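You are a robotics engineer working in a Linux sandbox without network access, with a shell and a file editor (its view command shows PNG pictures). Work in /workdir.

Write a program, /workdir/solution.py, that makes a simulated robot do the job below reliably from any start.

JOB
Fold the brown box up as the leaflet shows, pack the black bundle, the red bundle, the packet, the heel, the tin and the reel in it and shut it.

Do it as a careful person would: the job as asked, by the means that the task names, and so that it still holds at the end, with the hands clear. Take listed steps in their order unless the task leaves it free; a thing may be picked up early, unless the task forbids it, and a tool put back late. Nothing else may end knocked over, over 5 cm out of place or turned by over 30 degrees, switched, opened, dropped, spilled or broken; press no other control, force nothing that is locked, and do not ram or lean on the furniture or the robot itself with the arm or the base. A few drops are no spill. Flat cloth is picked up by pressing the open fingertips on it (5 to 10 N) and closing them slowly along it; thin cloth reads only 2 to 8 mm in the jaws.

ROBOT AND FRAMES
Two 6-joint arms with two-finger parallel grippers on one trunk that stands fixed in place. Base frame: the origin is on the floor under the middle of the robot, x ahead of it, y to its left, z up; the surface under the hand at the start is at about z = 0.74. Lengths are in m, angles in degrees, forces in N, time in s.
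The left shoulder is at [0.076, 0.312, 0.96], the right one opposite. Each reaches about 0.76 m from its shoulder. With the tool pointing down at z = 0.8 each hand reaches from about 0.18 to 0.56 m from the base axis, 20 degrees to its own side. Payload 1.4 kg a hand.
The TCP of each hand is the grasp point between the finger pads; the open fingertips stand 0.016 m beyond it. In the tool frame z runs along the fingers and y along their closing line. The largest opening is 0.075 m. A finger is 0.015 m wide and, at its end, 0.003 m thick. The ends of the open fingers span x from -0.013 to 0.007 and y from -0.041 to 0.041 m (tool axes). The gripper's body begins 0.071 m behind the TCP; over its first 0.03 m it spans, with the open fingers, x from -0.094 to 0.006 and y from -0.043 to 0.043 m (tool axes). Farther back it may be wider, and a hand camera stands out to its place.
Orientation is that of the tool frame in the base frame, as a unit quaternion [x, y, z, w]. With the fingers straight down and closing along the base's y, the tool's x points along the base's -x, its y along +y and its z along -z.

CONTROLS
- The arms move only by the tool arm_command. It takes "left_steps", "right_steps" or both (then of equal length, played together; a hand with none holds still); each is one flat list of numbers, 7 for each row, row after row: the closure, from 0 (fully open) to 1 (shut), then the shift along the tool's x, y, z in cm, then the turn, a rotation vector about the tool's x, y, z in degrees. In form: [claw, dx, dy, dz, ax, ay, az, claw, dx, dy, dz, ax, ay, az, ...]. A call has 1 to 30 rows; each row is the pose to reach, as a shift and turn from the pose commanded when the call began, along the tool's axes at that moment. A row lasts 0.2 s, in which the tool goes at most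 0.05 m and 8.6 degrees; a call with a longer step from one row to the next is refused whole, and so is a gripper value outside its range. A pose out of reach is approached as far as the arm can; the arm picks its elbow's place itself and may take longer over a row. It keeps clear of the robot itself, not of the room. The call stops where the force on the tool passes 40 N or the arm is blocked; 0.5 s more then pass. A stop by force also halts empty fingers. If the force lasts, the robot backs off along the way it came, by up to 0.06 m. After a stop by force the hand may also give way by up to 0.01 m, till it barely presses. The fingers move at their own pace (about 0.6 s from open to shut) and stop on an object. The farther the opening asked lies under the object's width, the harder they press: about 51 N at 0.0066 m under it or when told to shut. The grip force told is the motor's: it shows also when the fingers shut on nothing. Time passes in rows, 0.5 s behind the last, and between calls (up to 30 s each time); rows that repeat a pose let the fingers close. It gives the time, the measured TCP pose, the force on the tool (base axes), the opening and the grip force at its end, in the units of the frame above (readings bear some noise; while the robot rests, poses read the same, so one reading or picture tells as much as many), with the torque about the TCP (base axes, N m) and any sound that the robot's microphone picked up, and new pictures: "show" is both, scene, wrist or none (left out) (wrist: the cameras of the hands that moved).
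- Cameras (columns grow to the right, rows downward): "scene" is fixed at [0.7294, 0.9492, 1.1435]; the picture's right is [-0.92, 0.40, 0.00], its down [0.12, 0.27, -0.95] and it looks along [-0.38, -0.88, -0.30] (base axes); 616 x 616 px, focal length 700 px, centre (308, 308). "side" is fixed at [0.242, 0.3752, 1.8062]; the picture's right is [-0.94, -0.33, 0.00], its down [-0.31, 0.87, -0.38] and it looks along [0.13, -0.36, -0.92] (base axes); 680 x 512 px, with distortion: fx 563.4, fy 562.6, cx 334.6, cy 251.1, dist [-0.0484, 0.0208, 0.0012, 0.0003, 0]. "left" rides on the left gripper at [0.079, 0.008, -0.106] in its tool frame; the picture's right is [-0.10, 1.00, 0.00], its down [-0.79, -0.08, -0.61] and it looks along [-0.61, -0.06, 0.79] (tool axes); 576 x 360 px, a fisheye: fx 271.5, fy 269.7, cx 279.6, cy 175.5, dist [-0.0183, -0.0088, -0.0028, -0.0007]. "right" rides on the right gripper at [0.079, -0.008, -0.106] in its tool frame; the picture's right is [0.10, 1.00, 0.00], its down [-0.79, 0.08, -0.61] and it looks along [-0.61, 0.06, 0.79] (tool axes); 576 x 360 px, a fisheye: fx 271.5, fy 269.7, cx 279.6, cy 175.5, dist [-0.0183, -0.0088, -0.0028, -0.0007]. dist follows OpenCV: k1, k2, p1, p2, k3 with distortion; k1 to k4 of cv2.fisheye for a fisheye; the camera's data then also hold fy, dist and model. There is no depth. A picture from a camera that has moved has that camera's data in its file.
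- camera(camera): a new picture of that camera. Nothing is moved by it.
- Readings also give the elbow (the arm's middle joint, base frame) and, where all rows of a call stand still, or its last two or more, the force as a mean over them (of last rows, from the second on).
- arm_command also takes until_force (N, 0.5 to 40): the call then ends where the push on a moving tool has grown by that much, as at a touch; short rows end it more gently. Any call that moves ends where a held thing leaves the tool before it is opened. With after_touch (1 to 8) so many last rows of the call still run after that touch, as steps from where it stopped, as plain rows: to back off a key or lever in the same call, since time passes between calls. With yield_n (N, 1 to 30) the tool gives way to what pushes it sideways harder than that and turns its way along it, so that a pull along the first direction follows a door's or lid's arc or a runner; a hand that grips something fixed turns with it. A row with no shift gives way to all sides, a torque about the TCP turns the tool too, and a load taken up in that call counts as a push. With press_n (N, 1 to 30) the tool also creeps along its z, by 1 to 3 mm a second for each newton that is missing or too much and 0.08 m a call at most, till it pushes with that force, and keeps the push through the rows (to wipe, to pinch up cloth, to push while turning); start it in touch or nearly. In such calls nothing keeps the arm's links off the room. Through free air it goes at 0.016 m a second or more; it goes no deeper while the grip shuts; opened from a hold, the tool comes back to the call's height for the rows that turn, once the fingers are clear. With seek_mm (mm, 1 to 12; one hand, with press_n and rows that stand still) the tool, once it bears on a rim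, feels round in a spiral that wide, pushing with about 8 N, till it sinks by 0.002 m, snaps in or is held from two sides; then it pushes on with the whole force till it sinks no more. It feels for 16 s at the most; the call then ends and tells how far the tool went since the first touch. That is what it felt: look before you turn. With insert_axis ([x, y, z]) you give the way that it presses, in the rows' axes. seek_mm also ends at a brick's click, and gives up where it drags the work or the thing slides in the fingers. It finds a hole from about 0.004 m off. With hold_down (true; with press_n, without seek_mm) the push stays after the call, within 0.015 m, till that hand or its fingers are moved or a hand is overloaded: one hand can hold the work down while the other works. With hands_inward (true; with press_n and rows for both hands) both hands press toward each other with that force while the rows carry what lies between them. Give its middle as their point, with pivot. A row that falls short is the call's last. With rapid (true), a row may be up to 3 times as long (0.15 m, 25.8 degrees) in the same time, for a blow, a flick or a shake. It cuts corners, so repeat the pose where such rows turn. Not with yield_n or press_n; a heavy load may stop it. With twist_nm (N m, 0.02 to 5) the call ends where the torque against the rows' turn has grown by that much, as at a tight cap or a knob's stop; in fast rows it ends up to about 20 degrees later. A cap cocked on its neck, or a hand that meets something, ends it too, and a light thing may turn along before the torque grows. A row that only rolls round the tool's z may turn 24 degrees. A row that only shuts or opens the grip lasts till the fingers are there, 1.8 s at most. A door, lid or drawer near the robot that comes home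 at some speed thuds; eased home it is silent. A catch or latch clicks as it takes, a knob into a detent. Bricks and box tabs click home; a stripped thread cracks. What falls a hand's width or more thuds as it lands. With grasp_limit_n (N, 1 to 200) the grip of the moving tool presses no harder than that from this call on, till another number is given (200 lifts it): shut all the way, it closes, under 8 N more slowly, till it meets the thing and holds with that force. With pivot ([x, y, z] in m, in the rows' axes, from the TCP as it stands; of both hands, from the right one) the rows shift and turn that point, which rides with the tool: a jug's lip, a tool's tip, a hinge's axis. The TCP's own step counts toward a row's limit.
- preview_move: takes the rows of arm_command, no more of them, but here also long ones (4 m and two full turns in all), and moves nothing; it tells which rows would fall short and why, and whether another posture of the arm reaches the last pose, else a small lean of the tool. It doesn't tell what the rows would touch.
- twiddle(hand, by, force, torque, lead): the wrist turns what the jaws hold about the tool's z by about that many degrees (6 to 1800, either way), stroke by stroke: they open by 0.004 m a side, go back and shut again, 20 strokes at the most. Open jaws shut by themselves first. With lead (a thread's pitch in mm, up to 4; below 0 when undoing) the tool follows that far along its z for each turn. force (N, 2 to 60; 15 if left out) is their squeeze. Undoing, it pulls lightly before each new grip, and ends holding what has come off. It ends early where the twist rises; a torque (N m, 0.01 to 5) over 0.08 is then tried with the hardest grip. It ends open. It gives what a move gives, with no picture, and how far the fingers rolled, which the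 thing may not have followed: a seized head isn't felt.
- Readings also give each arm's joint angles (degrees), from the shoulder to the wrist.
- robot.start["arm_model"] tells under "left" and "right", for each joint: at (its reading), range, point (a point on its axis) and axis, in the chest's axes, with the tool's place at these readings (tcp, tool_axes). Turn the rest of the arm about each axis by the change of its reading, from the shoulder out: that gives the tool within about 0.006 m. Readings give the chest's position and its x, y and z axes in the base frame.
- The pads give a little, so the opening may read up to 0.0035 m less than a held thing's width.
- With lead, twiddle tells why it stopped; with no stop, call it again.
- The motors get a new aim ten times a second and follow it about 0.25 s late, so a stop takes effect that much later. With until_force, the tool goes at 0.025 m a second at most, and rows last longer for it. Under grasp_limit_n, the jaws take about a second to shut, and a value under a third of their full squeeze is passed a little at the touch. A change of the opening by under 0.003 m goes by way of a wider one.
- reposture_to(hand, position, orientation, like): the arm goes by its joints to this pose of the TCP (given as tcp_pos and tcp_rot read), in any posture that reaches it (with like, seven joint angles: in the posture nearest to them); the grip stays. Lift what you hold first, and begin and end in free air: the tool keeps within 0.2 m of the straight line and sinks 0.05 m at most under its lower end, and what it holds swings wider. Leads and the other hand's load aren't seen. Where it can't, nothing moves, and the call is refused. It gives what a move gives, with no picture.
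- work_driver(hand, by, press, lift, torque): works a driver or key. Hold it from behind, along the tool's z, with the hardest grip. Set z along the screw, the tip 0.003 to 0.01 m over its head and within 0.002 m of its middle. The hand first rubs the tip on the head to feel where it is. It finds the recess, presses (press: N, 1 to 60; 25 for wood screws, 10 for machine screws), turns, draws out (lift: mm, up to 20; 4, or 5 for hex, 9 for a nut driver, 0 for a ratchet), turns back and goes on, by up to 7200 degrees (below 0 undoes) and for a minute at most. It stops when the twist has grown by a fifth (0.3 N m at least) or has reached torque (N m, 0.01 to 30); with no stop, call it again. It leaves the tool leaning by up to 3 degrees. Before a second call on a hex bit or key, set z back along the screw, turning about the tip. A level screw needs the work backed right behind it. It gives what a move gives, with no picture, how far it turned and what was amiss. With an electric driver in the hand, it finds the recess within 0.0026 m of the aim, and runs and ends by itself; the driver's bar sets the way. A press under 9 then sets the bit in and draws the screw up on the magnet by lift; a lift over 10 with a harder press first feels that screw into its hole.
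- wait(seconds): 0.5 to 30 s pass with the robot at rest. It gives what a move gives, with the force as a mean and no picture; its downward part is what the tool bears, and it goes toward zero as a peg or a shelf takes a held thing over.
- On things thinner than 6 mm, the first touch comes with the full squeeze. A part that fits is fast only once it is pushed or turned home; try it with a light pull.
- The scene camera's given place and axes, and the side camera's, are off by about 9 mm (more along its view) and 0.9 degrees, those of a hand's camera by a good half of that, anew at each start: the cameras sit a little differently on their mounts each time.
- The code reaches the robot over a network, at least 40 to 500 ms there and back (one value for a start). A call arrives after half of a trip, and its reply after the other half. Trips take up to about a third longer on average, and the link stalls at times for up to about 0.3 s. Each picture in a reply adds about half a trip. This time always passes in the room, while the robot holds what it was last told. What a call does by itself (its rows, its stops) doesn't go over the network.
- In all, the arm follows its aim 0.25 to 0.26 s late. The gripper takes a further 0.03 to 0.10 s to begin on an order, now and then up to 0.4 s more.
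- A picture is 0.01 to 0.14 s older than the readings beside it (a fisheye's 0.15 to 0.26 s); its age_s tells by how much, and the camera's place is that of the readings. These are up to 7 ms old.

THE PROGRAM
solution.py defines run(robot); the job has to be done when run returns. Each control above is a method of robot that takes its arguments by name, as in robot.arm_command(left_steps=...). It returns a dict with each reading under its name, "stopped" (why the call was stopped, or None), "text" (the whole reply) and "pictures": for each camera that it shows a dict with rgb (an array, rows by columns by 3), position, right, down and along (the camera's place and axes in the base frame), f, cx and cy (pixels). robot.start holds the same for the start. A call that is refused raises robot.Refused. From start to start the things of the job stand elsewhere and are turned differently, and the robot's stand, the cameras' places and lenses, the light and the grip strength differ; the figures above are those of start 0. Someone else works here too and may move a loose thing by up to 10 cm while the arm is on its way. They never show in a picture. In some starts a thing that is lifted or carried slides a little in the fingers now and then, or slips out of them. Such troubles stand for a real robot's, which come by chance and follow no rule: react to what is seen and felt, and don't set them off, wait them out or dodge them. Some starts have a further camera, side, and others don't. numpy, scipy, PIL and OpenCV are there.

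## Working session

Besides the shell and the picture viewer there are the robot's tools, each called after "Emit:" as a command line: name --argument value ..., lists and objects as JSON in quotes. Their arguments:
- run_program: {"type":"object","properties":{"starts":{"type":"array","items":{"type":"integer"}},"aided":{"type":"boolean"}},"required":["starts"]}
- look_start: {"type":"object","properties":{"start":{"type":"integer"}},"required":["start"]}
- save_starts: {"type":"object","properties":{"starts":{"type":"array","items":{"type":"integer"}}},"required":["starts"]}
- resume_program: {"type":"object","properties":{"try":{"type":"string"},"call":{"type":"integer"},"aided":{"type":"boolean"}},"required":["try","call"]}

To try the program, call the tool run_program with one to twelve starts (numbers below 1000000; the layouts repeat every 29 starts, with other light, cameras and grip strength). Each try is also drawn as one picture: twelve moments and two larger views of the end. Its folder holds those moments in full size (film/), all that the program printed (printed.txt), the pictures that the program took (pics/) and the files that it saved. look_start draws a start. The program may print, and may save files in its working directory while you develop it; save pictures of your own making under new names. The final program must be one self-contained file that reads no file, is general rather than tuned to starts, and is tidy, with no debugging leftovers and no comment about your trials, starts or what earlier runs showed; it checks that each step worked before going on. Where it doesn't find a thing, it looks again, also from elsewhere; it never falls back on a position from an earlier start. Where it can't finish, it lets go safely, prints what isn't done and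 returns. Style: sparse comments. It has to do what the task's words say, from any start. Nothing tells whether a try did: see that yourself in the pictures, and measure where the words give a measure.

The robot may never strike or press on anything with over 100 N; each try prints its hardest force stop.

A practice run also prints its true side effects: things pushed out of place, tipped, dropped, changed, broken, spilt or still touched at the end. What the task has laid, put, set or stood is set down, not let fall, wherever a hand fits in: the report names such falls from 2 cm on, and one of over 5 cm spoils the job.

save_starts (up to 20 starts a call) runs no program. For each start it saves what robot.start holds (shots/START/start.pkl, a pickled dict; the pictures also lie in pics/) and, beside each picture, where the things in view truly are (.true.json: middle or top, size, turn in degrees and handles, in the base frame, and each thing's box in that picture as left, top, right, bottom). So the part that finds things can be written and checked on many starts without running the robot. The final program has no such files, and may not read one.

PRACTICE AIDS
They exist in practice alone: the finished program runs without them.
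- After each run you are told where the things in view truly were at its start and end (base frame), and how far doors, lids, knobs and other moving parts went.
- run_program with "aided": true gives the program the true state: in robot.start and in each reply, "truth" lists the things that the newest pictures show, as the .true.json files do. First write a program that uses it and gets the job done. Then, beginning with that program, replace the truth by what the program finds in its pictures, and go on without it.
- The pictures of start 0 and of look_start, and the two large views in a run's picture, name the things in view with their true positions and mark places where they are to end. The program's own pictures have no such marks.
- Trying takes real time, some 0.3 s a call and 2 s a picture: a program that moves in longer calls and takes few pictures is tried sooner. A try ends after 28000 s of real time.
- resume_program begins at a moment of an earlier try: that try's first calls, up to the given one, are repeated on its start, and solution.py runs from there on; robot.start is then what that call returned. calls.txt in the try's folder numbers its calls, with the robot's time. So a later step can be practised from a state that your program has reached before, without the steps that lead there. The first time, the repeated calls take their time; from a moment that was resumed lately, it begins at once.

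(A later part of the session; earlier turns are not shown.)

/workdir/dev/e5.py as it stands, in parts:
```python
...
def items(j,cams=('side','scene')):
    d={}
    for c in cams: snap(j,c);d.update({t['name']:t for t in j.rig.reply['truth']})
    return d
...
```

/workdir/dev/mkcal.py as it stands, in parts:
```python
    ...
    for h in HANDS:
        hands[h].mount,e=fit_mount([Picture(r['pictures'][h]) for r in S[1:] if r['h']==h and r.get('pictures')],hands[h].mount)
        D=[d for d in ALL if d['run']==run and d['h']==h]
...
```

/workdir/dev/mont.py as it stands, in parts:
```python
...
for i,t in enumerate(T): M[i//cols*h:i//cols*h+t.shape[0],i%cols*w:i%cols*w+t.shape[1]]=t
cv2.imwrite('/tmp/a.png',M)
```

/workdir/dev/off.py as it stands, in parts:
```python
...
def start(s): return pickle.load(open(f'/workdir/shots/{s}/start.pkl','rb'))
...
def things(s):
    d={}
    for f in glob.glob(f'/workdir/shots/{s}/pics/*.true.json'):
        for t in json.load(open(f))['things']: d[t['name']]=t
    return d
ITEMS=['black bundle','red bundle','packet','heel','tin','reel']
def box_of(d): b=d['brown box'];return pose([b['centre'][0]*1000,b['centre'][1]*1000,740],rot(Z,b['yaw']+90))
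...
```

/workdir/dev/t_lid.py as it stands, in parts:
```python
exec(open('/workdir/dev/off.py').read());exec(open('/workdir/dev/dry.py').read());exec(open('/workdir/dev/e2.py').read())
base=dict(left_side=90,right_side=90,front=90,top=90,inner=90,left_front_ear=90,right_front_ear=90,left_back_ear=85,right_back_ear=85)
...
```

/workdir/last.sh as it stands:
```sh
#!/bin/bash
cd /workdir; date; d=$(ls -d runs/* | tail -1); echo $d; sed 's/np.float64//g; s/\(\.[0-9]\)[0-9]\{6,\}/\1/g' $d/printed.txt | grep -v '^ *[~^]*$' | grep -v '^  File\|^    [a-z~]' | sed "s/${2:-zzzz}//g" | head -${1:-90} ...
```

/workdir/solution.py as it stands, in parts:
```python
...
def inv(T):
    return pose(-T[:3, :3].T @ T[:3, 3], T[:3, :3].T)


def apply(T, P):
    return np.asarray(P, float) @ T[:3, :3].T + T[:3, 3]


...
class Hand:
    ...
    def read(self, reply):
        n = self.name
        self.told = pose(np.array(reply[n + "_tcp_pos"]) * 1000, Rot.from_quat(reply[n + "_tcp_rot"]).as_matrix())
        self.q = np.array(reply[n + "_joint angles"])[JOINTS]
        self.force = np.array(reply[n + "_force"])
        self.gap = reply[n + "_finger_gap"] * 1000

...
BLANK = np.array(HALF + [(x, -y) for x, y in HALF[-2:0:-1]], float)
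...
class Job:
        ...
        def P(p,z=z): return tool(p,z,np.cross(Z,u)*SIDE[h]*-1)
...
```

Emit:
resume_program --try "030_start10" --call 59 --aided true

```text
start 10: the program ran to its end; ended at 782 s after 418 calls; force stops 0; side effects: none; picture: runs/072_start10/film.png
truly, at the start (base frame, m): brown box middle [0.392, 0.04, 0.741], turned -90.0 degrees; black bundle middle [0.257, 0.29, 0.75], turned 21.0 degrees; brown box inside top [0.393, 0.04, 0.743], turned -90.0 degrees; red bundle middle [0.434, -0.251, 0.75], turned -116.0 degrees; packet middle [0.478, 0.25, 0.751], turned 163.0 degrees; heel middle [0.68, -0.226, 0.751], turned 73.0 degrees; tin middle [0.585, -0.205, 0.75], turned -2.0 degrees; reel middle [0.565, 0.24, 0.755], turned 147.0 degrees; yellow duster middle [0.373, -0.577, 0.74]; pink sock middle [0.64, -0.682, 0.743]; brown box left front ear middle [0.287, 0.172, 0.741], turned to -0.0 degrees (shut 90.0, open 0.0); brown box left side middle [0.392, 0.171, 0.741], turned to 0.0 degrees (shut 90.0, open 0.0)
truly, at the end (base frame, m): brown box middle [0.387, -0.02, 0.741], turned -59.0 degrees; brown box left lid wing middle [0.337, 0.07, 0.775], turned to 87.7 degrees (shut 90.0, open 0.0); brown box left side middle [0.332, 0.071, 0.766], turned to 89.1 degrees (shut 90.0, open 0.0); brown box left back ear middle [0.411, 0.087, 0.766], turned to 89.4 degrees (shut 90.0, open 0.0); brown box wall top middle [0.322, -0.059, 0.791], turned to 78.1 degrees (shut 90.0, open 0.0); brown box right lid wing middle [0.443, -0.107, 0.775], turned to 87.7 degrees (shut 90.0, open 0.0); brown box right side middle [0.442, -0.112, 0.766], turned to 89.1 degrees (shut 90.0, open 0.0); brown box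 front wall middle [0.319, -0.061, 0.766], turned to 89.5 degrees (shut 90.0, open 0.0); brown box lid flap middle [0.329, -0.055, 0.776], turned to 88.7 degrees (shut 90.0, open 0.0); brown box inner wall middle [0.325, -0.058, 0.768], turned to 100.9 degrees (shut 90.0, open 0.0); brown box left front ear middle [0.282, 0.007, 0.766], turned to 89.6 degrees (shut 90.0, open 0.0); brown box lid middle [0.393, -0.017, 0.793], turned to 90.5 degrees (shut 90.0, open 0.0); brown box back wall middle [0.456, 0.021, 0.766], turned to 87.2 degrees (shut 90.0, open 0.0); yellow duster middle [0.373, -0.577, 0.74]
truly, parts that move: brown box left front ear turns from 90 (shut) to 0 (open) degrees: -0 at the start, -1 to 143.2 on the way, 89.6 at the end; brown box left side turns from 90 (shut) to 0 (open) degrees: 0 at the start, 0 to 91.7 on the way, 89.1 at the end; brown box front wall turns from 90 (shut) to 0 (open) degrees: 0 at the start, -0.7 to 90.6 on the way, 89.5 at the end; brown box back wall turns from 90 (shut) to 0 (open) degrees: 0 at the start, 0 to 90.5 on the way, 87.2 at the end; brown box wall top turns from 90 (shut) to 0 (open) degrees: -0 at the start, -0.2 to 96.6 on the way, 78.1 at the end; brown box left back ear turns from 90 (shut) to 0 (open) degrees: -1 at the start, -1 to 168.3 on the way, 89.4 at the end; brown box right side turns from 90 (shut) to 0 (open) degrees: 72.2 at the start, 59.6 to 89.8 on the way, 89.1 at the end; brown box inner wall turns from 90 (shut) to 0 (open) degrees: -0 at the start, -0.1 to 112.1 on the way, 100.9 at the end
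0.02, 0.741] -59.0 0 Lbear=90.0 lid=81.5 walltop=78.1 bwall=90.5 lflap=96.0 fwall=89.5 innerwall=100.9 Lfear=89.6 Llwing=87.6 Lside=88.7 Rside=88.7
     l load 4.6 short 1.9 at [50.6 39.  56.7]
#438  [0.387, -0.02, 0.741] -59.0 0 Lbear=89.9 lid=84.3 walltop=78.1 bwall=90.5 lflap=94.6 fwall=89.5 innerwall=100.9 Lfear=89.6 Llwing=87.6 Lside=88.8 Rside=88.8
     r load 0.0 short -0.4 at [-55.1  58.4  69.6]
#442  [0.387, -0.02, 0.741] -59.0 0 Lbear=90.0 bwall=90.5 lid=87.0 walltop=78.1 lflap=92.8 innerwall=100.9 fwall=89.5 Llwing=87.6 Lside=89.0 Rside=89.0 Lfear=89.6
     r load 0.0 short 0.6 at [-54.4  58.3  55.6]
#445  [0.387, -0.02, 0.741] -59.0 0 Lbear=90.0 bwall=90.5 lid=87.3 walltop=78.1 lflap=92.6 innerwall=100.9 fwall=89.5 Llwing=87.7 Rside=89.0 Lside=89.0 Lfear=89.6
     r load 0.2 short 6.7 at [-51.7  58.2  54.7]
#448  [0.387, -0.02, 0.741] -59.0 0 Lbear=90.0 bwall=90.5 lid=87.5 walltop=78.1 lflap=92.5 innerwall=100.9 fwall=89.5 Rside=89.0 Llwing=87.7 Lside=89.0 Lfear=89.6
     r load 2.3 short 9.2 at [-51.6  59.2  53.2]
#451  [0.387, -0.02, 0.741] -59.0 0 Lbear=89.8 bwall=90.4 lid=87.9 walltop=78.1 lflap=92.1 innerwall=100.9 fwall=89.5 Rside=89.1 Llwing=87.7 Lside=89.1 Lfear=89.6
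     r load 5.1 short 10.2 at [-52.4  58.6  52.2]
#454  [0.387, -0.02, 0.741] -59.0 0 Lbear=89.7 bwall=90.2 lid=88.2 walltop=78.1 lflap=91.8 innerwall=100.9 fwall=89.5 Rside=89.1 Llwing=87.7 Lside=89.1 Lfear=89.6
     r load 8.3 short 10.2 at [-52.4  58.9  52.2]
#457  [0.387, -0.02, 0.741] -59.0 0 Lbear=89.6 bwall=90.1 lid=88.4 walltop=78.1 lflap=91.6 innerwall=100.9 fwall=89.5 Rside=89.1 Llwing=87.7 Lside=89.1 Lfear=89.6
#463 L off [0.387, -0.02, 0.741] -59.0 0 walltop=78.1 lflap=89.4 innerwall=100.9 fwall=89.5 Rside=89.1 lid=90.2 Lfear=89.6 bwall=88.2 Llwing=87.7 Lside=89.1 Lbear=89.5
#467 end [0.387, -0.02, 0.741] -59.0 0 walltop=78.1 lflap=88.7 lid=90.5 innerwall=100.9 fwall=89.5 Rside=89.1 Lfear=89.6 bwall=87.2 Llwing=87.7 Lside=89.1 Lbear=89.4
#471 end [0.387, -0.02, 0.741] -59.0 0 Llwing=87.7 Lside=89.1 Lbear=89.4 walltop=78.1 Rlwing=87.7 Rside=89.1 fwall=89.5 lflap=88.7 innerwall=100.9 Lfear=89.6 lid=90.5 bwall=87.2
#474 end [0.387, -0.02, 0.741] -59.0 0 Llwing=87.7 Lside=89.1 Lbear=89.4 walltop=78.1 Rlwing=87.7 Rside=89.1 fwall=89.5 lflap=88.7 innerwall=100.9 Lfear=89.6 lid=90.5 bwall=87.2
#477 end [0.387, -0.02, 0.741] -59.0 0 Llwing=87.7 Lside=89.1 Lbear=89.4 walltop=78.1 Rlwing=87.7 Rside=89.1 fwall=89.5 lflap=88.7 innerwall=100.9 Lfear=89.6 lid=90.5 bwall=87.2
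```

```bash
cd /workdir; cp dev/e5.py dev/e5_ok.py; ./last.sh 500 ' \(Lfear\|Rfear\|Rbear\|Lbear\|Rside\|Lside\|innerwall\|walltop\|fwall\|Llwing\|Rlwing\)=[0-9.]*' | sed -n '/saved h/,$p' | head -125 | cut -c1-150
```

```text
== saved h at call 223
#232  back~26 lid~17 back~27 lid~16 [0.342, -0.009, 0.741] -89.0 0
packet z0 -0.0 zt 1.9 gap 39.5
   OFF 240 left 33 mm 3.5 deg [ 9.6 51.6 71.6 57.4 91.  -9.8] [ 0.4  0.  -2. ]
packet gap 39.5 39.5 [-30.6  75.5   4. ] [0.2 1.  6.6]
   -> (array([-33.7,  72.6,  14. ]), 179.0, 0)
black bundle z0 1.3 zt 2.0 gap 31.0
black bundle gap 31.0 31.0 [-4.  32.6  5.3] [1.7 1.  8. ]
   OFF 259 left 23 mm 3.2 deg [42.  41.1 83.2 56.  89.3 42.1] [ 0.3 -0.2 -1.1]
   -> (array([-6.5, 28.1, 13. ]), 92.0, 0)
  drag [-2.1  2.3 -1.8] [-1.8  1.1 12.2]
   OFF 267 left 28 mm 3.0 deg [ 2.  35.4 98.3 33.2 88.  83.7] [ 0.3 -1.1 -1.5]
reel [565. 240. 755.] -> [0.509, 0.24, 0.755] 147.0 0
reel z0 0.2 zt 2.4 gap 33.8
   OFF 277 left 34 mm 3.4 deg [ 9.4 60.9 54.1 65.7 91.5 -0.7] [-0.3 -0.8 -0.8]
reel gap 33.8 33.8 [35.6 75.3  3.4] [-0.1 -0.1  7.2]
   OFF 282 left 24 mm 2.8 deg [ 42.6  40.5  84.4  55.5  89.7 -47.9] [-0.7 -0.6 -1.7]
   -> (array([37.3, 74.4, 18. ]), 63.0, 0)
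red bundle z0 -0.4 zt 6.0 gap 32.5
red bundle gap 32.5 32.5 [-1.3 26.   7.1] [0.  0.3 3.6]
   -> (array([ -1.5, -27. ,  13. ]), -91.0, 0)
  drag [-6.  -7.7 -3.1] [ 0.1 -0.8  3.8]
tin [ 585. -205.  750.] -> [0.498, -0.215, 0.75] -1.0 0
tin z0 -0.8 zt 4.0 gap 45.6
tin gap 45.6 45.6 [30.8 81.7  3.6] [ 0.2 -0.6  4. ]
   -> (array([ 31.8, -70.6,  13. ]), 82.0, 0)
  drag [-4.6 -4.6 -3.9] [-0.5 -0.1  4.8]
heel [ 680. -226.  751.] -> [0.497, -0.244, 0.751] 74.0 0
heel z0 -0.1 zt 7.8 gap 21.3
   OFF 340 right 30 mm 1.3 deg [ 43.4  29.7 107.1  46.2  88.6 -44.5] [-0.9  0.8 14.5]
   OFF 341 right 30 mm 1.4 deg [ 43.5  29.8 107.1  46.2  88.7 -44.4] [-1.  -0.2 15.3]
heel gap 21.3 21.5 [-36.6  82.1   7. ] [0.3 1.1 4.5]
   -> (array([-35.3, -74.4,  27. ]), -104.0, 85)
#351  back~24 lid~16 back~25 lid~16 [0.341, -0.01, 0.741] -88.0 0
#353 front grip 8.6 [0.339, -0.01, 0.742] -89.0 0 bwall=23.9
#353  [0.339, -0.01, 0.742] -89.0 0 bwall=23.9
#359  [0.399, -0.007, 0.741] -61.0 0 bwall=24.0
#362 behind [0.399, -0.007, 0.741] -61.0 0 lid=16.4 lflap=71.5
     l load 0.5 short 5.5 at [183.1  79.8  64.3] | r load 0.0 short 3.0 at [-87.  -39.8  33.5]
     l load 1.3 short -1.6 at [160.9  73.4  82.9] | r load 0.3 short 3.0 at [-87.  -38.3  33. ]
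     l load 1.1 short -3.4 at [137.3  68.3  94.6] | r load 0.6 short 0.6 at [-84.6 -37.4  34.1]
     l load 0.6 short -0.5 at [118.6  62.9 102.5] | r load 0.7 short 0.9 at [-84.9 -39.   33.9]
[60.  20.7  0. ]
#368  back~58 [0.4, -0.011, 0.741] -63.0 0 lid=24.3 lflap=71.4
     l load 0.5 short -2.2 at [ 99.9  59.3 103.4] | r load 0.8 short 0.3 at [-84.3 -39.8  34.1]
     l load 0.3 short -0.6 at [ 85.9  54.8 102.3] | r load 0.8 short 0.4 at [-84.4 -38.9  34.1]
     l load 0.2 short -1.0 at [71.6 50.1 96.4] | r load 0.9 short 0.1 at [-84.1 -38.9  34.3]
     l load 0.1 short 3.6 at [63.1 43.2 91.8] | r load 0.9 short 0.0 at [-84.  -37.9  34.2]
[90. 33.  0.]
#374  [0.397, -0.012, 0.741] -62.0 0 lid=28.8 bwall=88.6
     l load 0.5 short 3.2 at [59.9 40.6 88. ] | r load 0.9 short 1.4 at [-85.4 -39.4  33.4]
     l load 0.8 short 4.2 at [59.  38.3 84.3] | r load 1.0 short 0.2 at [-84.2 -39.2  34.2]
     l load 1.3 short 6.5 at [59.  38.4 82.3] | r load 1.0 short 0.8 at [-84.8 -39.5  34. ]
     l load 2.0 short 5.1 at [56.2 39.3 78.4] | r load 1.1 short 0.4 at [-84.4 -40.3  34.4]
[93.  50.   0.5]
#380  [0.397, -0.012, 0.741] -62.0 0 lid=43.0 bwall=90.5
     l load 2.6 short 5.4 at [53.2 38.5 78.2] | r load 1.2 short 0.1 at [-84.1 -39.7  34.5]
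     l load 3.3 short 2.1 at [50.2 39.2 73.7] | r load 1.2 short 0.5 at [-84.5 -39.4  34.2]
     l load 3.6 short 0.4 at [47.5 39.6 70.7] | r load 1.2 short 1.6 at [-85.6 -40.3  33.2]
     l load 3.6 short 0.6 at [46.7 39.7 68.9] | r load 1.4 short 0.3 at [-84.3 -39.1  34.6]
[94. 62.  1.]
#386  [0.397, -0.012, 0.741] -62.0 0 lflap=71.4 lid=66.0 bwall=90.5
#388  [0.397, -0.012, 0.741] -62.0 0 lflap=71.4 lid=66.0 bwall=90.5
box moved [-0.  0.  0.]
     l load 3.7 short -8.2 at [42.4 47.  66.1] | r load 0.0 short 2.2 at [-104.2  -40.3   49.2]
     l load 2.5 short -5.9 at [43.8 46.4 68. ] | r load 0.2 short -2.0 at [-102.   -40.9  103.3]
#392  [0.389, -0.016, 0.741] -60.0 0 lflap=71.4 lid=67.4 bwall=90.5
#394  [0.389, -0.016, 0.741] -60.0 0 lflap=71.4 lid=67.4 bwall=90.5
     l load 1.7 short -5.9 at [45.  46.5 66.5] | r load 0.0 short 2.9 at [-92.5 -32.5  92.2]
     l load 0.8 short -0.1 at [50.9 41.2 65.7] | r load 2.2 short 0.1 at [-82.9 -33.7  85. ]
67.4 72
#400  [0.388, -0.02, 0.741] -59.0 0 lflap=71.6 lid=66.9 bwall=89.2
     l load 0.8 short 0.8 at [52.1 40.5 66.2] | r load 2.3 short 0.8 at [-79.6 -32.2  83.4]
67.4 86.0
#403  [0.388, -0.02, 0.741] -59.0 0 lflap=79.2 lid=67.0 bwall=88.6
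     l load 0.9 short 0.8 at [52.2 40.5 66.2] | r load 2.5 short -0.2 at [-72.1 -33.2  80.8]
67.4 100.0
#406  [0.388, -0.02, 0.741] -59.0 0 lflap=92.4 lid=67.0 bwall=88.6
     l load 1.0 short 1.0 at [52.7 40.9 66.2] | r load 2.5 short 0.1 at [-65.6 -31.3  80.6]
67.4 114.0
#409  [0.388, -0.02, 0.741] -59.0 0 lflap=101.8 lid=67.1 bwall=88.6
     l load 1.2 short 0.9 at [52.5 40.4 66.2] | r load 2.5 short 1.3 at [-62.6 -32.3  80.6]
67.4 122.2
#412  [0.388, -0.02, 0.741] -59.0 0 lflap=106.4 lid=67.2 bwall=88.0
     l load 1.3 short 3.2 at [55.2 40.1 66.2] | r load 2.7 short -0.2 at [-62.1 -30.4  75.6]
69.9 122.2
#415  [0.388, -0.02, 0.741] -59.0 0 lflap=107.6 lid=70.4 bwall=85.6
     l load 1.8 short 2.9 at [55.  40.2 64.6] | r load 2.6 short -0.0 at [-63.3 -29.1  68.4]
72.4 122.2
#418  [0.388, -0.02, 0.741] -59.0 0 lflap=108.7 lid=72.3 bwall=84.9
     l load 2.2 short 2.8 at [54.5 39.7 63.4] | r load 2.6 short 0.1 at [-64.1 -30.6  62.1]
74.9 122.2
#421  [0.388, -0.02, 0.741] -59.0 0 lflap=110.2 lid=74.3 bwall=85.3
     l load 2.7 short 3.4 at [54.3 38.9 62.9] | r load 2.6 short -0.6 at [-63.7 -30.1  54.4]
77.4 122.2
#424  [0.388, -0.02, 0.741] -59.0 0 lflap=112.6 lid=76.4 bwall=85.6
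     l load 3.3 short 3.2 at [54.  38.  61.6] | r load 2.6 short 0.1 at [-64.4 -30.1  47.9]
79.9 122.2
#427  [0.388, -0.02, 0.741] -59.0 0 lflap=112.2 lid=78.8 bwall=86.0
     l load 3.8 short 2.7 at [51.8 41.4 61.4] | r load 0.0 short 0.2 at [-95.2 -38.3  82.8]
#432  [0.387, -0.02, 0.741] -59.0 0 lflap=97.3 lid=75.9 bwall=90.5
     l load 4.3 short 1.6 at [50.8 39.8 58.3]
#435  [0.387, -0.02, 0.741] -59.0 0 lid=81.5 bwall=90.5 lflap=96.0
     l load 4.6 short 1.9 at [50.6 39.  56.7]
#438  [0.387, -0.02, 0.741] -59.0 0 lid=84.3 bwall=90.5 lflap=94.6
     r load 0.0 short -0.4 at [-55.1  58.4  69.6]
#442  [0.387, -0.02, 0.741] -59.0 0 bwall=90.5 lid=87.0 lflap=92.8
     r load 0.0 short 0.6 at [-54.4  58.3  55.6]
#445  [0.387, -0.02, 0.741] -59.0 0 bwall=90.5 lid=87.3 lflap=92.6
     r load 0.2 short 6.7 at [-51.7  58.2  54.7]
#448  [0.387, -0.02, 0.741] -59.0 0 bwall=90.5 lid=87.5 lflap=92.5
     r load 2.3 short 9.2 at [-51.6  59.2  53.2]
#451  [0.387, -0.02, 0.741] -59.0 0 bwall=90.4 lid=87.9 lflap=92.1
     r load 5.1 short 10.2 at [-52.4  58.6  52.2]
#454  [0.387, -0.02, 0.741] -59.0 0 bwall=90.2 lid=88.2 lflap=91.8
     r load 8.3 short 10.2 at [-52.4  58.9  52.2]
#457  [0.387, -0.02, 0.741] -59.0 0 bwall=90.1 lid=88.4 lflap=91.6
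#463 L off [0.387, -0.02, 0.741] -59.0 0 lflap=89.4 lid=90.2 bwall=88.2
#467 end [0.387, -0.02, 0.741] -59.0 0 lflap=88.7 lid=90.5 bwall=87.2
#471 end [0.387, -0.02, 0.741] -59.0 0 lflap=88.7 lid=90.5 bwall=87.2
#474 end [0.387, -0.02, 0.741] -59.0 0 lflap=88.7 lid=90.5 bwall=87.2
#477 end [0.387, -0.02, 0.741] -59.0 0 lflap=88.7 lid=90.5 bwall=87.2
```

View /workdir/runs/072_start10/film.png

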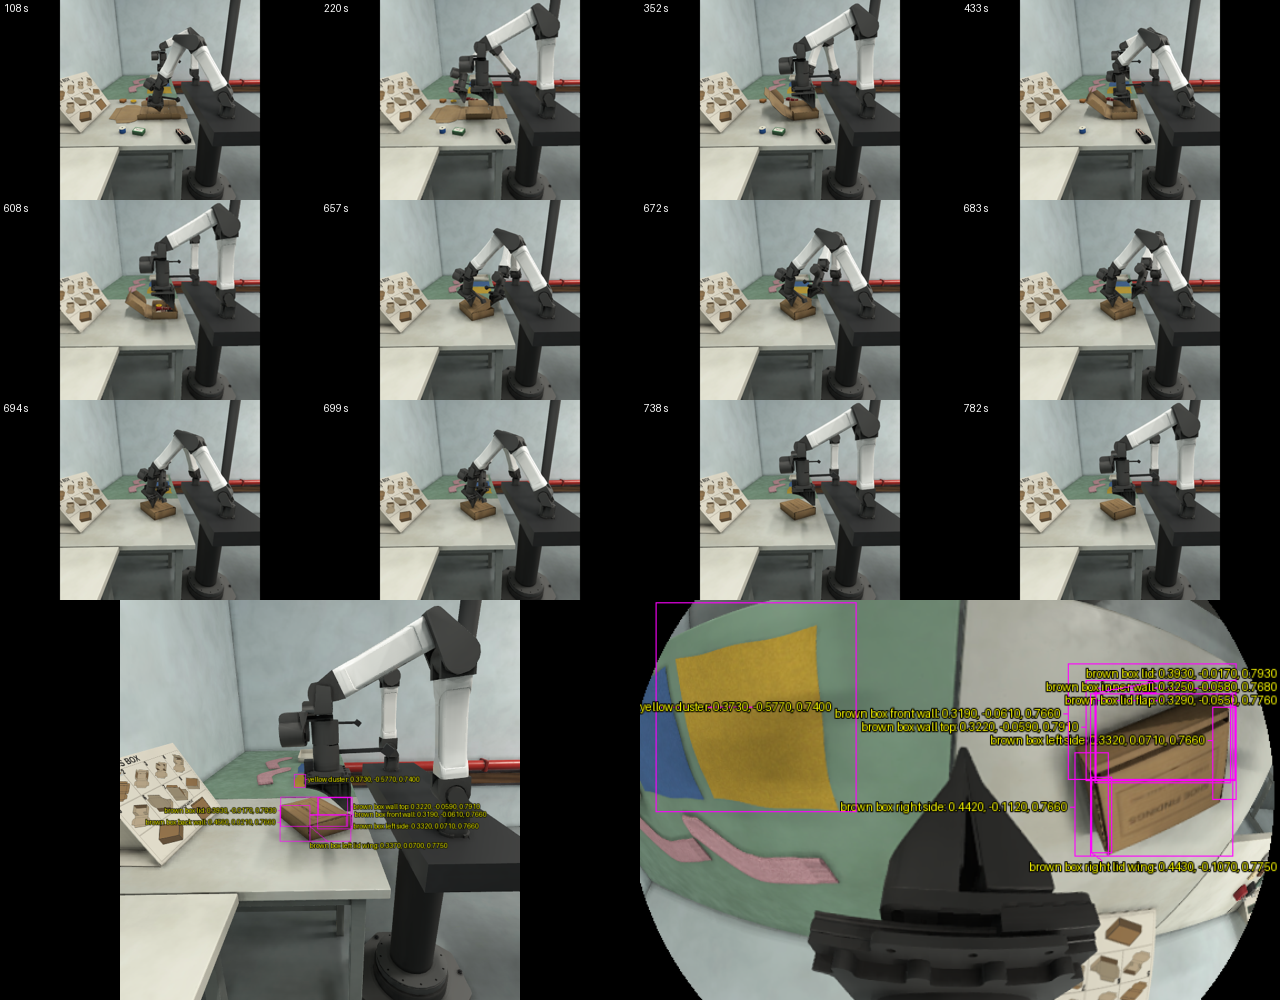

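```bash
cd /workdir
cat > /tmp/lay.py <<'E'
exec(open('/workdir/dev/off.py').read())
im=np.full((760,1500,3),255,np.uint8)
col={'black bundle':(0,0,0),'red bundle':(0,0,220),'packet':(0,160,0),'heel':(0,120,255),'tin':(0,210,210),'reel':(220,0,0)}
def f(P,k): P=np.asarray(P,float);return np.int32(np.stack([375+750*k-P[...,1]*0.85,730-(P[...,0]-50)*0.95],-1))
for k in (0,1):
    cv2.polylines(im,[f(BLANK+[350,0],k)],True,(0,90,160),2)
    for y in range(-400,401,100): cv2.line(im,tuple(map(int,f([100,y],k))),tuple(map(int,f([780,y],k))),(220,220,220));cv2.putText(im,str(y),tuple(map(int,f([70,y+15],k))),0,.4,(0,0,0))
    for x in range(100,800,100): cv2.line(im,tuple(map(int,f([x,-420],k))),tuple(map(int,f([x,420],k))),(220,220,220));cv2.putText(im,str(x),tuple(map(int,f([x,440],k))),0,.4,(0,0,0))
for s in range(29):
    d=things(s);B=box_of(d)
    for n in ITEMS:
        if n not in d: print(s,'missing',n);continue
        c=np.array(d[n]['centre'])*1000
        cv2.circle(im,tuple(map(int,f(c,0))),7,col[n],-1);cv2.putText(im,str(s),tuple(map(int,f(c,0)+[7,3])),0,.35,(0,0,0))
        v=apply(inv(B),c)+[350,0,0];cv2.circle(im,tuple(map(int,f(v,1))),7,col[n],-1)
    print(s,B[:2,3].round(),d['brown box']['yaw']+90,'side' in start(s)['pictures'],end=' | ')
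cv2.imwrite('/tmp/a.png',im)
T=[cv2.resize(start(s)['pictures']['scene']['rgb'][...,::-1],(300,300),interpolation=cv2.INTER_AREA) for s in range(20)]
cv2.imwrite('/tmp/b.png',np.vstack([np.hstack(T[i:i+5]) for i in range(0,20,5)]))
E
python3 /tmp/lay.py; cat dev/mkcal.py; sed -n '/^def run/,$p' runs/005_start10/solution.py | head -50; sed -n '/^def run/,$p' runs/030_start10/solution.py
```

```text
0 [304.   2.] -3.0 True | 1 [348. -38.] -2.0 True | 2 [409.  34.] 31.0 True | 3 [411.  11.] -3.0 True | 4 [391.  46.] -18.0 True | 5 [436.   3.] 2.0 True | 6 [373. -61.] 2.0 True | 7 [410. -48.] -26.0 True | 8 [443.  48.] -10.0 True | 9 [355. -56.] -4.0 True | 10 [392.  40.] 0.0 True | 11 [445. -10.] 0.0 True | 12 [421. -15.] -14.0 True | 13 [316.  55.] -8.0 True | 14 [372. -50.] 3.0 True | 15 [429.  40.] 19.0 True | 16 [378.  51.] -25.0 True | 17 [411.  11.] 3.0 True | 18 [401.  35.] 0.0 True | 19 [377. -77.] 17.0 True | 20 [375. -68.] -10.0 True | 21 [394.  -2.] -6.0 True | 22 [391. -47.] -4.0 True | 23 [ 429. -105.] -1.0 True | 24 [415.  74.] 14.0 True | 25 [388. -47.] -16.0 True | 26 [406. -28.] -11.0 True | 27 [444. -17.] 0.0 True | 28 [367. -25.] 11.0 True | import pickle,sys,importlib.util
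src=open('/workdir/dev/lib0.py').read()+open('/workdir/dev/cam.py').read()+open('/workdir/dev/fit0.py').read()
old={};exec(src,old)
np.set_printoptions(precision=2,suppress=True,linewidth=160)
ALL=pickle.load(open('/tmp/all.pkl','rb'))
for run,B in (('005_start10',pose([391.7,40.2,740],rot(Z,-0.2))),('005_start18',pose([401,35,740]))):
    S=pickle.load(open(f'/workdir/runs/{run}/snaps.pkl','rb'));hands={h:Hand(h,S[0]) for h in HANDS};seen=[]
    for h in HANDS:
        hands[h].mount,e=fit_mount([Picture(r['pictures'][h]) for r in S[1:] if r['h']==h and r.get('pictures')],hands[h].mount)
        D=[d for d in ALL if d['run']==run and d['h']==h]
        for i,d in enumerate(D):
            if i and d['i']['n']>80 and d['i']['rms']<0.4:
                T=d['T'].copy();T[:3,3]*=1000;seen.append((h,d['q'],np.clip((d['q']-D[i-1]['q'])/1.5,-1,1),inv(B)@T))
    Bf,miss=calibrate(hands,seen,B);print(Bf[:3,3],rotvec(Bf[:3,:3]),miss.std(0))
    for h in HANDS: print(hands[h].arm.error)
    pickle.dump((Bf,{h:(hands[h].mount,hands[h].arm.error) for h in HANDS}),open(f'/workdir/dev/cal_{run[9:]}.pkl','wb'))
def run(robot):
    b=Bot(robot); arms={h:Arm(robot.start['arm_model'][h]) for h in ('left','right')}
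    out=[robot.start]; rng=np.random.default_rng(1)
    def rec(h,r): out.append(dict(r,h=h,cmd=b.cmd[h].copy()))
    for h,sg in (('right',-1),('left',1)):
        a=arms[h]
        b.go(h,pose([0.33,sg*0.25,0.92],DOWN))
        for i in range(26):
            while True:
                p=np.array([rng.uniform(0.28,0.55),0.04+sg*rng.uniform(-0.08,0.15),rng.uniform(0.82,0.88)])
                az=np.degrees(np.arctan2(p[1]-sg*0.3,p[0]-0.06))
                T=pose(p,rot(Z,az)@rot(Y,-rng.uniform(-5,25))@rot(X,rng.uniform(-20,20))@rot(Z,rng.uniform(-80,80))@DOWN)
                if all(a.ik(interp(b.cmd[h],T,t))[1]>8 for t in (0.25,0.5,0.75,1)): break
            rec(h,b.go(h,T,T,claw=0,show='wrist'))
            if i%4==0:
                rec(h,b.go(h,T,T,T,T))
                d=rng.normal(size=3);d/=np.linalg.norm(d)
                for k in (1,2,3,4,5,4,3,2,1,0):
                    rec(h,b.go(h,pose(p+d*0.004*k,T[:3,:3])))
        b.go(h,pose([0.3,sg*0.35,0.95],DOWN))
    pickle.dump(out,open('snaps.pkl','wb'))
def run(robot):
    j=Job(robot);j.box=load_cal(j.rig,10)
    j.park('right');j.park('left')
    j.sense('start',('side',))
    j.pinch_ear('left');j.slide('left',pose([368,0,740]));j.sense('slid')
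    g=j.side_up('left');j.push_over('left','left side',(10,145),g,135,5,back=70);j.sense('rest')
    j.let_up('left',50);j.let_up('right');j.park('left');j.sense('',('side',));j.save('a')
    j.pinch_ear('right');j.sense()
    g=j.side_up('right');j.push_over('right','right side',(10,145),g,140,6,back=70);j.sense('rest')
    j.let_up('right',50);j.park('right');j.let_up('left');j.sense('',('side',));j.save('b')
    j.hold('left',112,30,15,lean(15,22))
    for w in ('front','back'): j.ear_in('right',w)
    j.let_up('left',60);j.park('left');j.hold('right',112,30,15,lean(15,22));j.sense('',('side',))
    for w in ('front','back'): j.ear_in('left',w)
    j.let_up('right',60);j.park('left');j.sense('',('side','scene'));j.save('c')
    j.tip_box('right',-1,88);j.pin_wall('right');j.sense('',('side','scene'));j.save('d')
    j.roll_front('left');j.park('left');j.sense('',('side','scene'));j.save('e')
```

View /tmp/a.png

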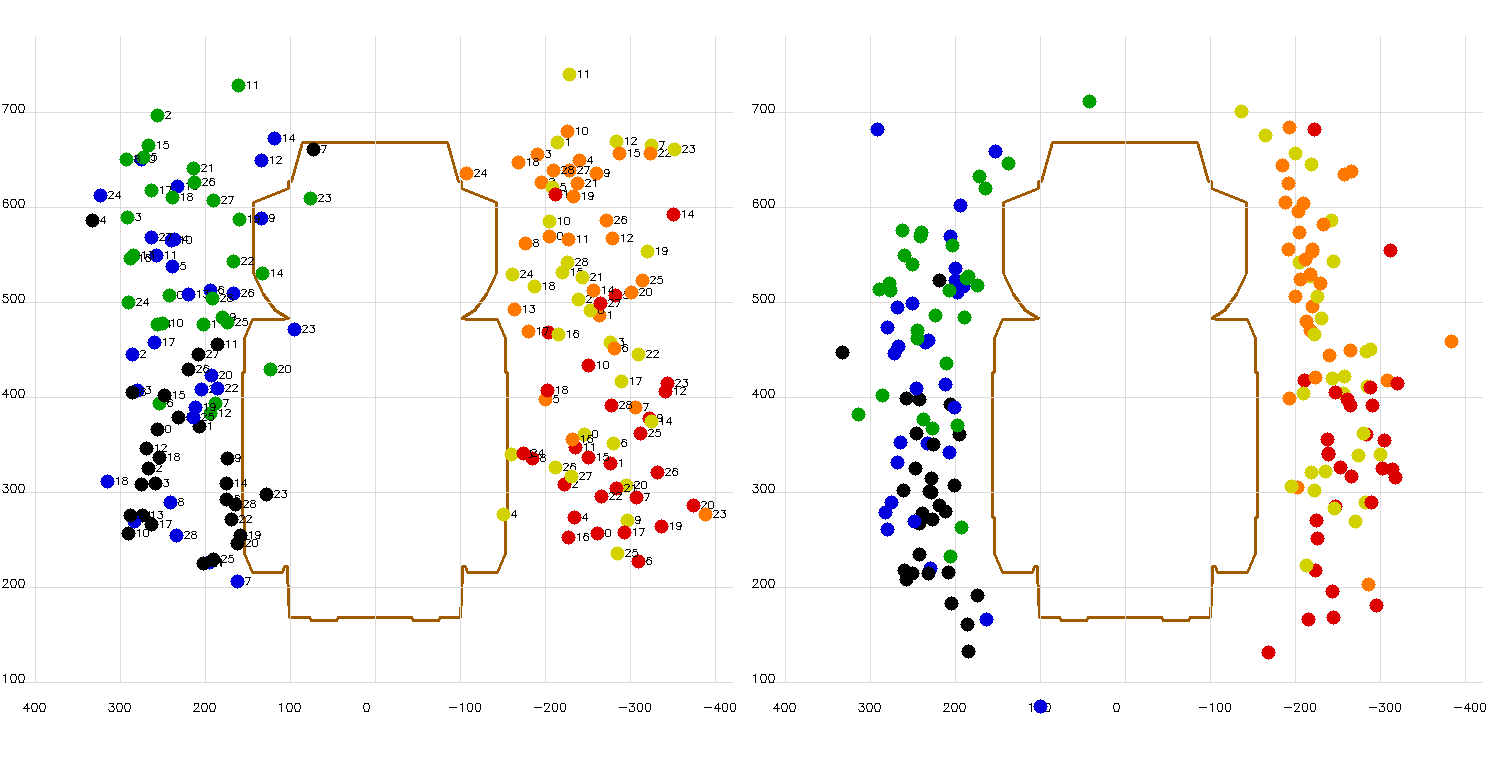

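View /tmp/b.png

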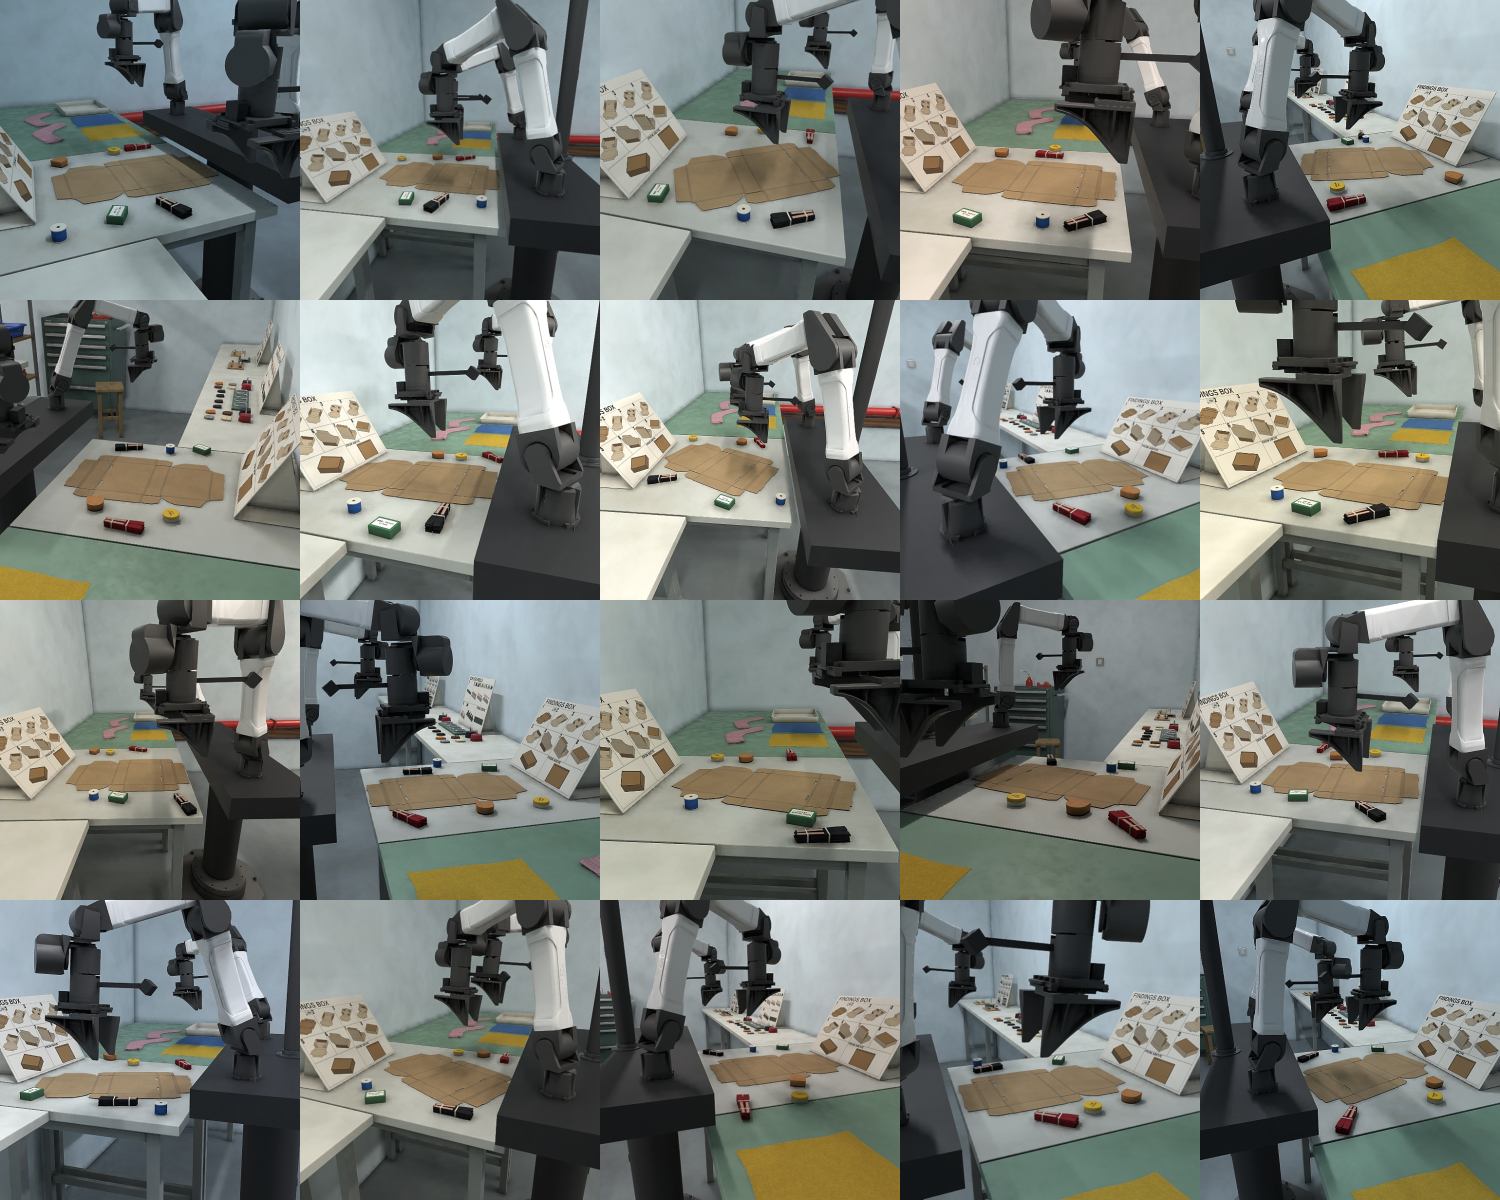

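```bash
cd /workdir && cat > /tmp/h.py <<'E'
import pickle,cv2,numpy as np
S=pickle.load(open('/workdir/runs/072_start10/shots.pkl','rb'))
H=[s for s in S if s['cam'] in('left','right')]
print(len(S),[(s['cam'][0],s['call']) for s in H])
pick=[H[i] for i in (2,3,5,6,7,8,9,10,15,len(H)-6,len(H)-4,len(H)-2)]
T=[]
for s in pick:
    im=s['pic']['rgb'][...,::-1].copy();cv2.putText(im,f"{s['cam']} {s['call']}",(3,14),0,.5,(0,255,255));T.append(im)
cv2.imwrite('/tmp/a.png',np.vstack([np.hstack(T[i:i+3]) for i in range(0,12,3)]))
print([ (t['name'],{k:v for k,v in t.items() if k!='name'}) for t in pick[3]['truth']][:4])
E
python3 /tmp/h.py
```

```text
175 [('l', 62), ('r', 63), ('l', 87), ('l', 106), ('r', 107), ('r', 109), ('l', 154), ('r', 165), ('r', 178), ('l', 194), ('l', 205), ('l', 212), ('l', 231), ('r', 232), ('l', 235), ('l', 237), ('l', 242), ('l', 246), ('l', 249), ('l', 251), ('l', 256), ('l', 260), ('l', 263), ('l', 268), ('l', 272), ('l', 274), ('l', 279), ('l', 283), ('r', 287), ('r', 289), ('r', 294), ('r', 298), ('r', 301), ('r', 306), ('r', 310), ('r', 312), ('r', 317), ('r', 321), ('r', 324), ('r', 330), ('r', 334), ('r', 336), ('r', 342), ('r', 346), ('l', 350), ('r', 351), ('l', 395), ('r', 396), ('l', 428), ('r', 429), ('r', 467)]
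[('brown box', {'centre': [0.362, -0.002, 0.741], 'size': [0.213, 0.158, 0.003], 'yaw': -93.0, 'tilt': 0, 'foot_top_z': [0.74, 0.743]}), ('black bundle', {'centre': [0.257, 0.29, 0.75], 'size': [0.036, 0.107, 0.02], 'yaw': 21.0, 'tilt': 0, 'foot_top_z': [0.74, 0.76]}), ('brown box inside', {'top': [0.364, -0.002, 0.743], 'size': [0.186, 0.121], 'yaw': -93.0}), ('red bundle', {'centre': [0.434, -0.251, 0.75], 'size': [0.036, 0.107, 0.02], 'yaw': -116.0, 'tilt': 0, 'foot_top_z': [0.74, 0.76]})]
```

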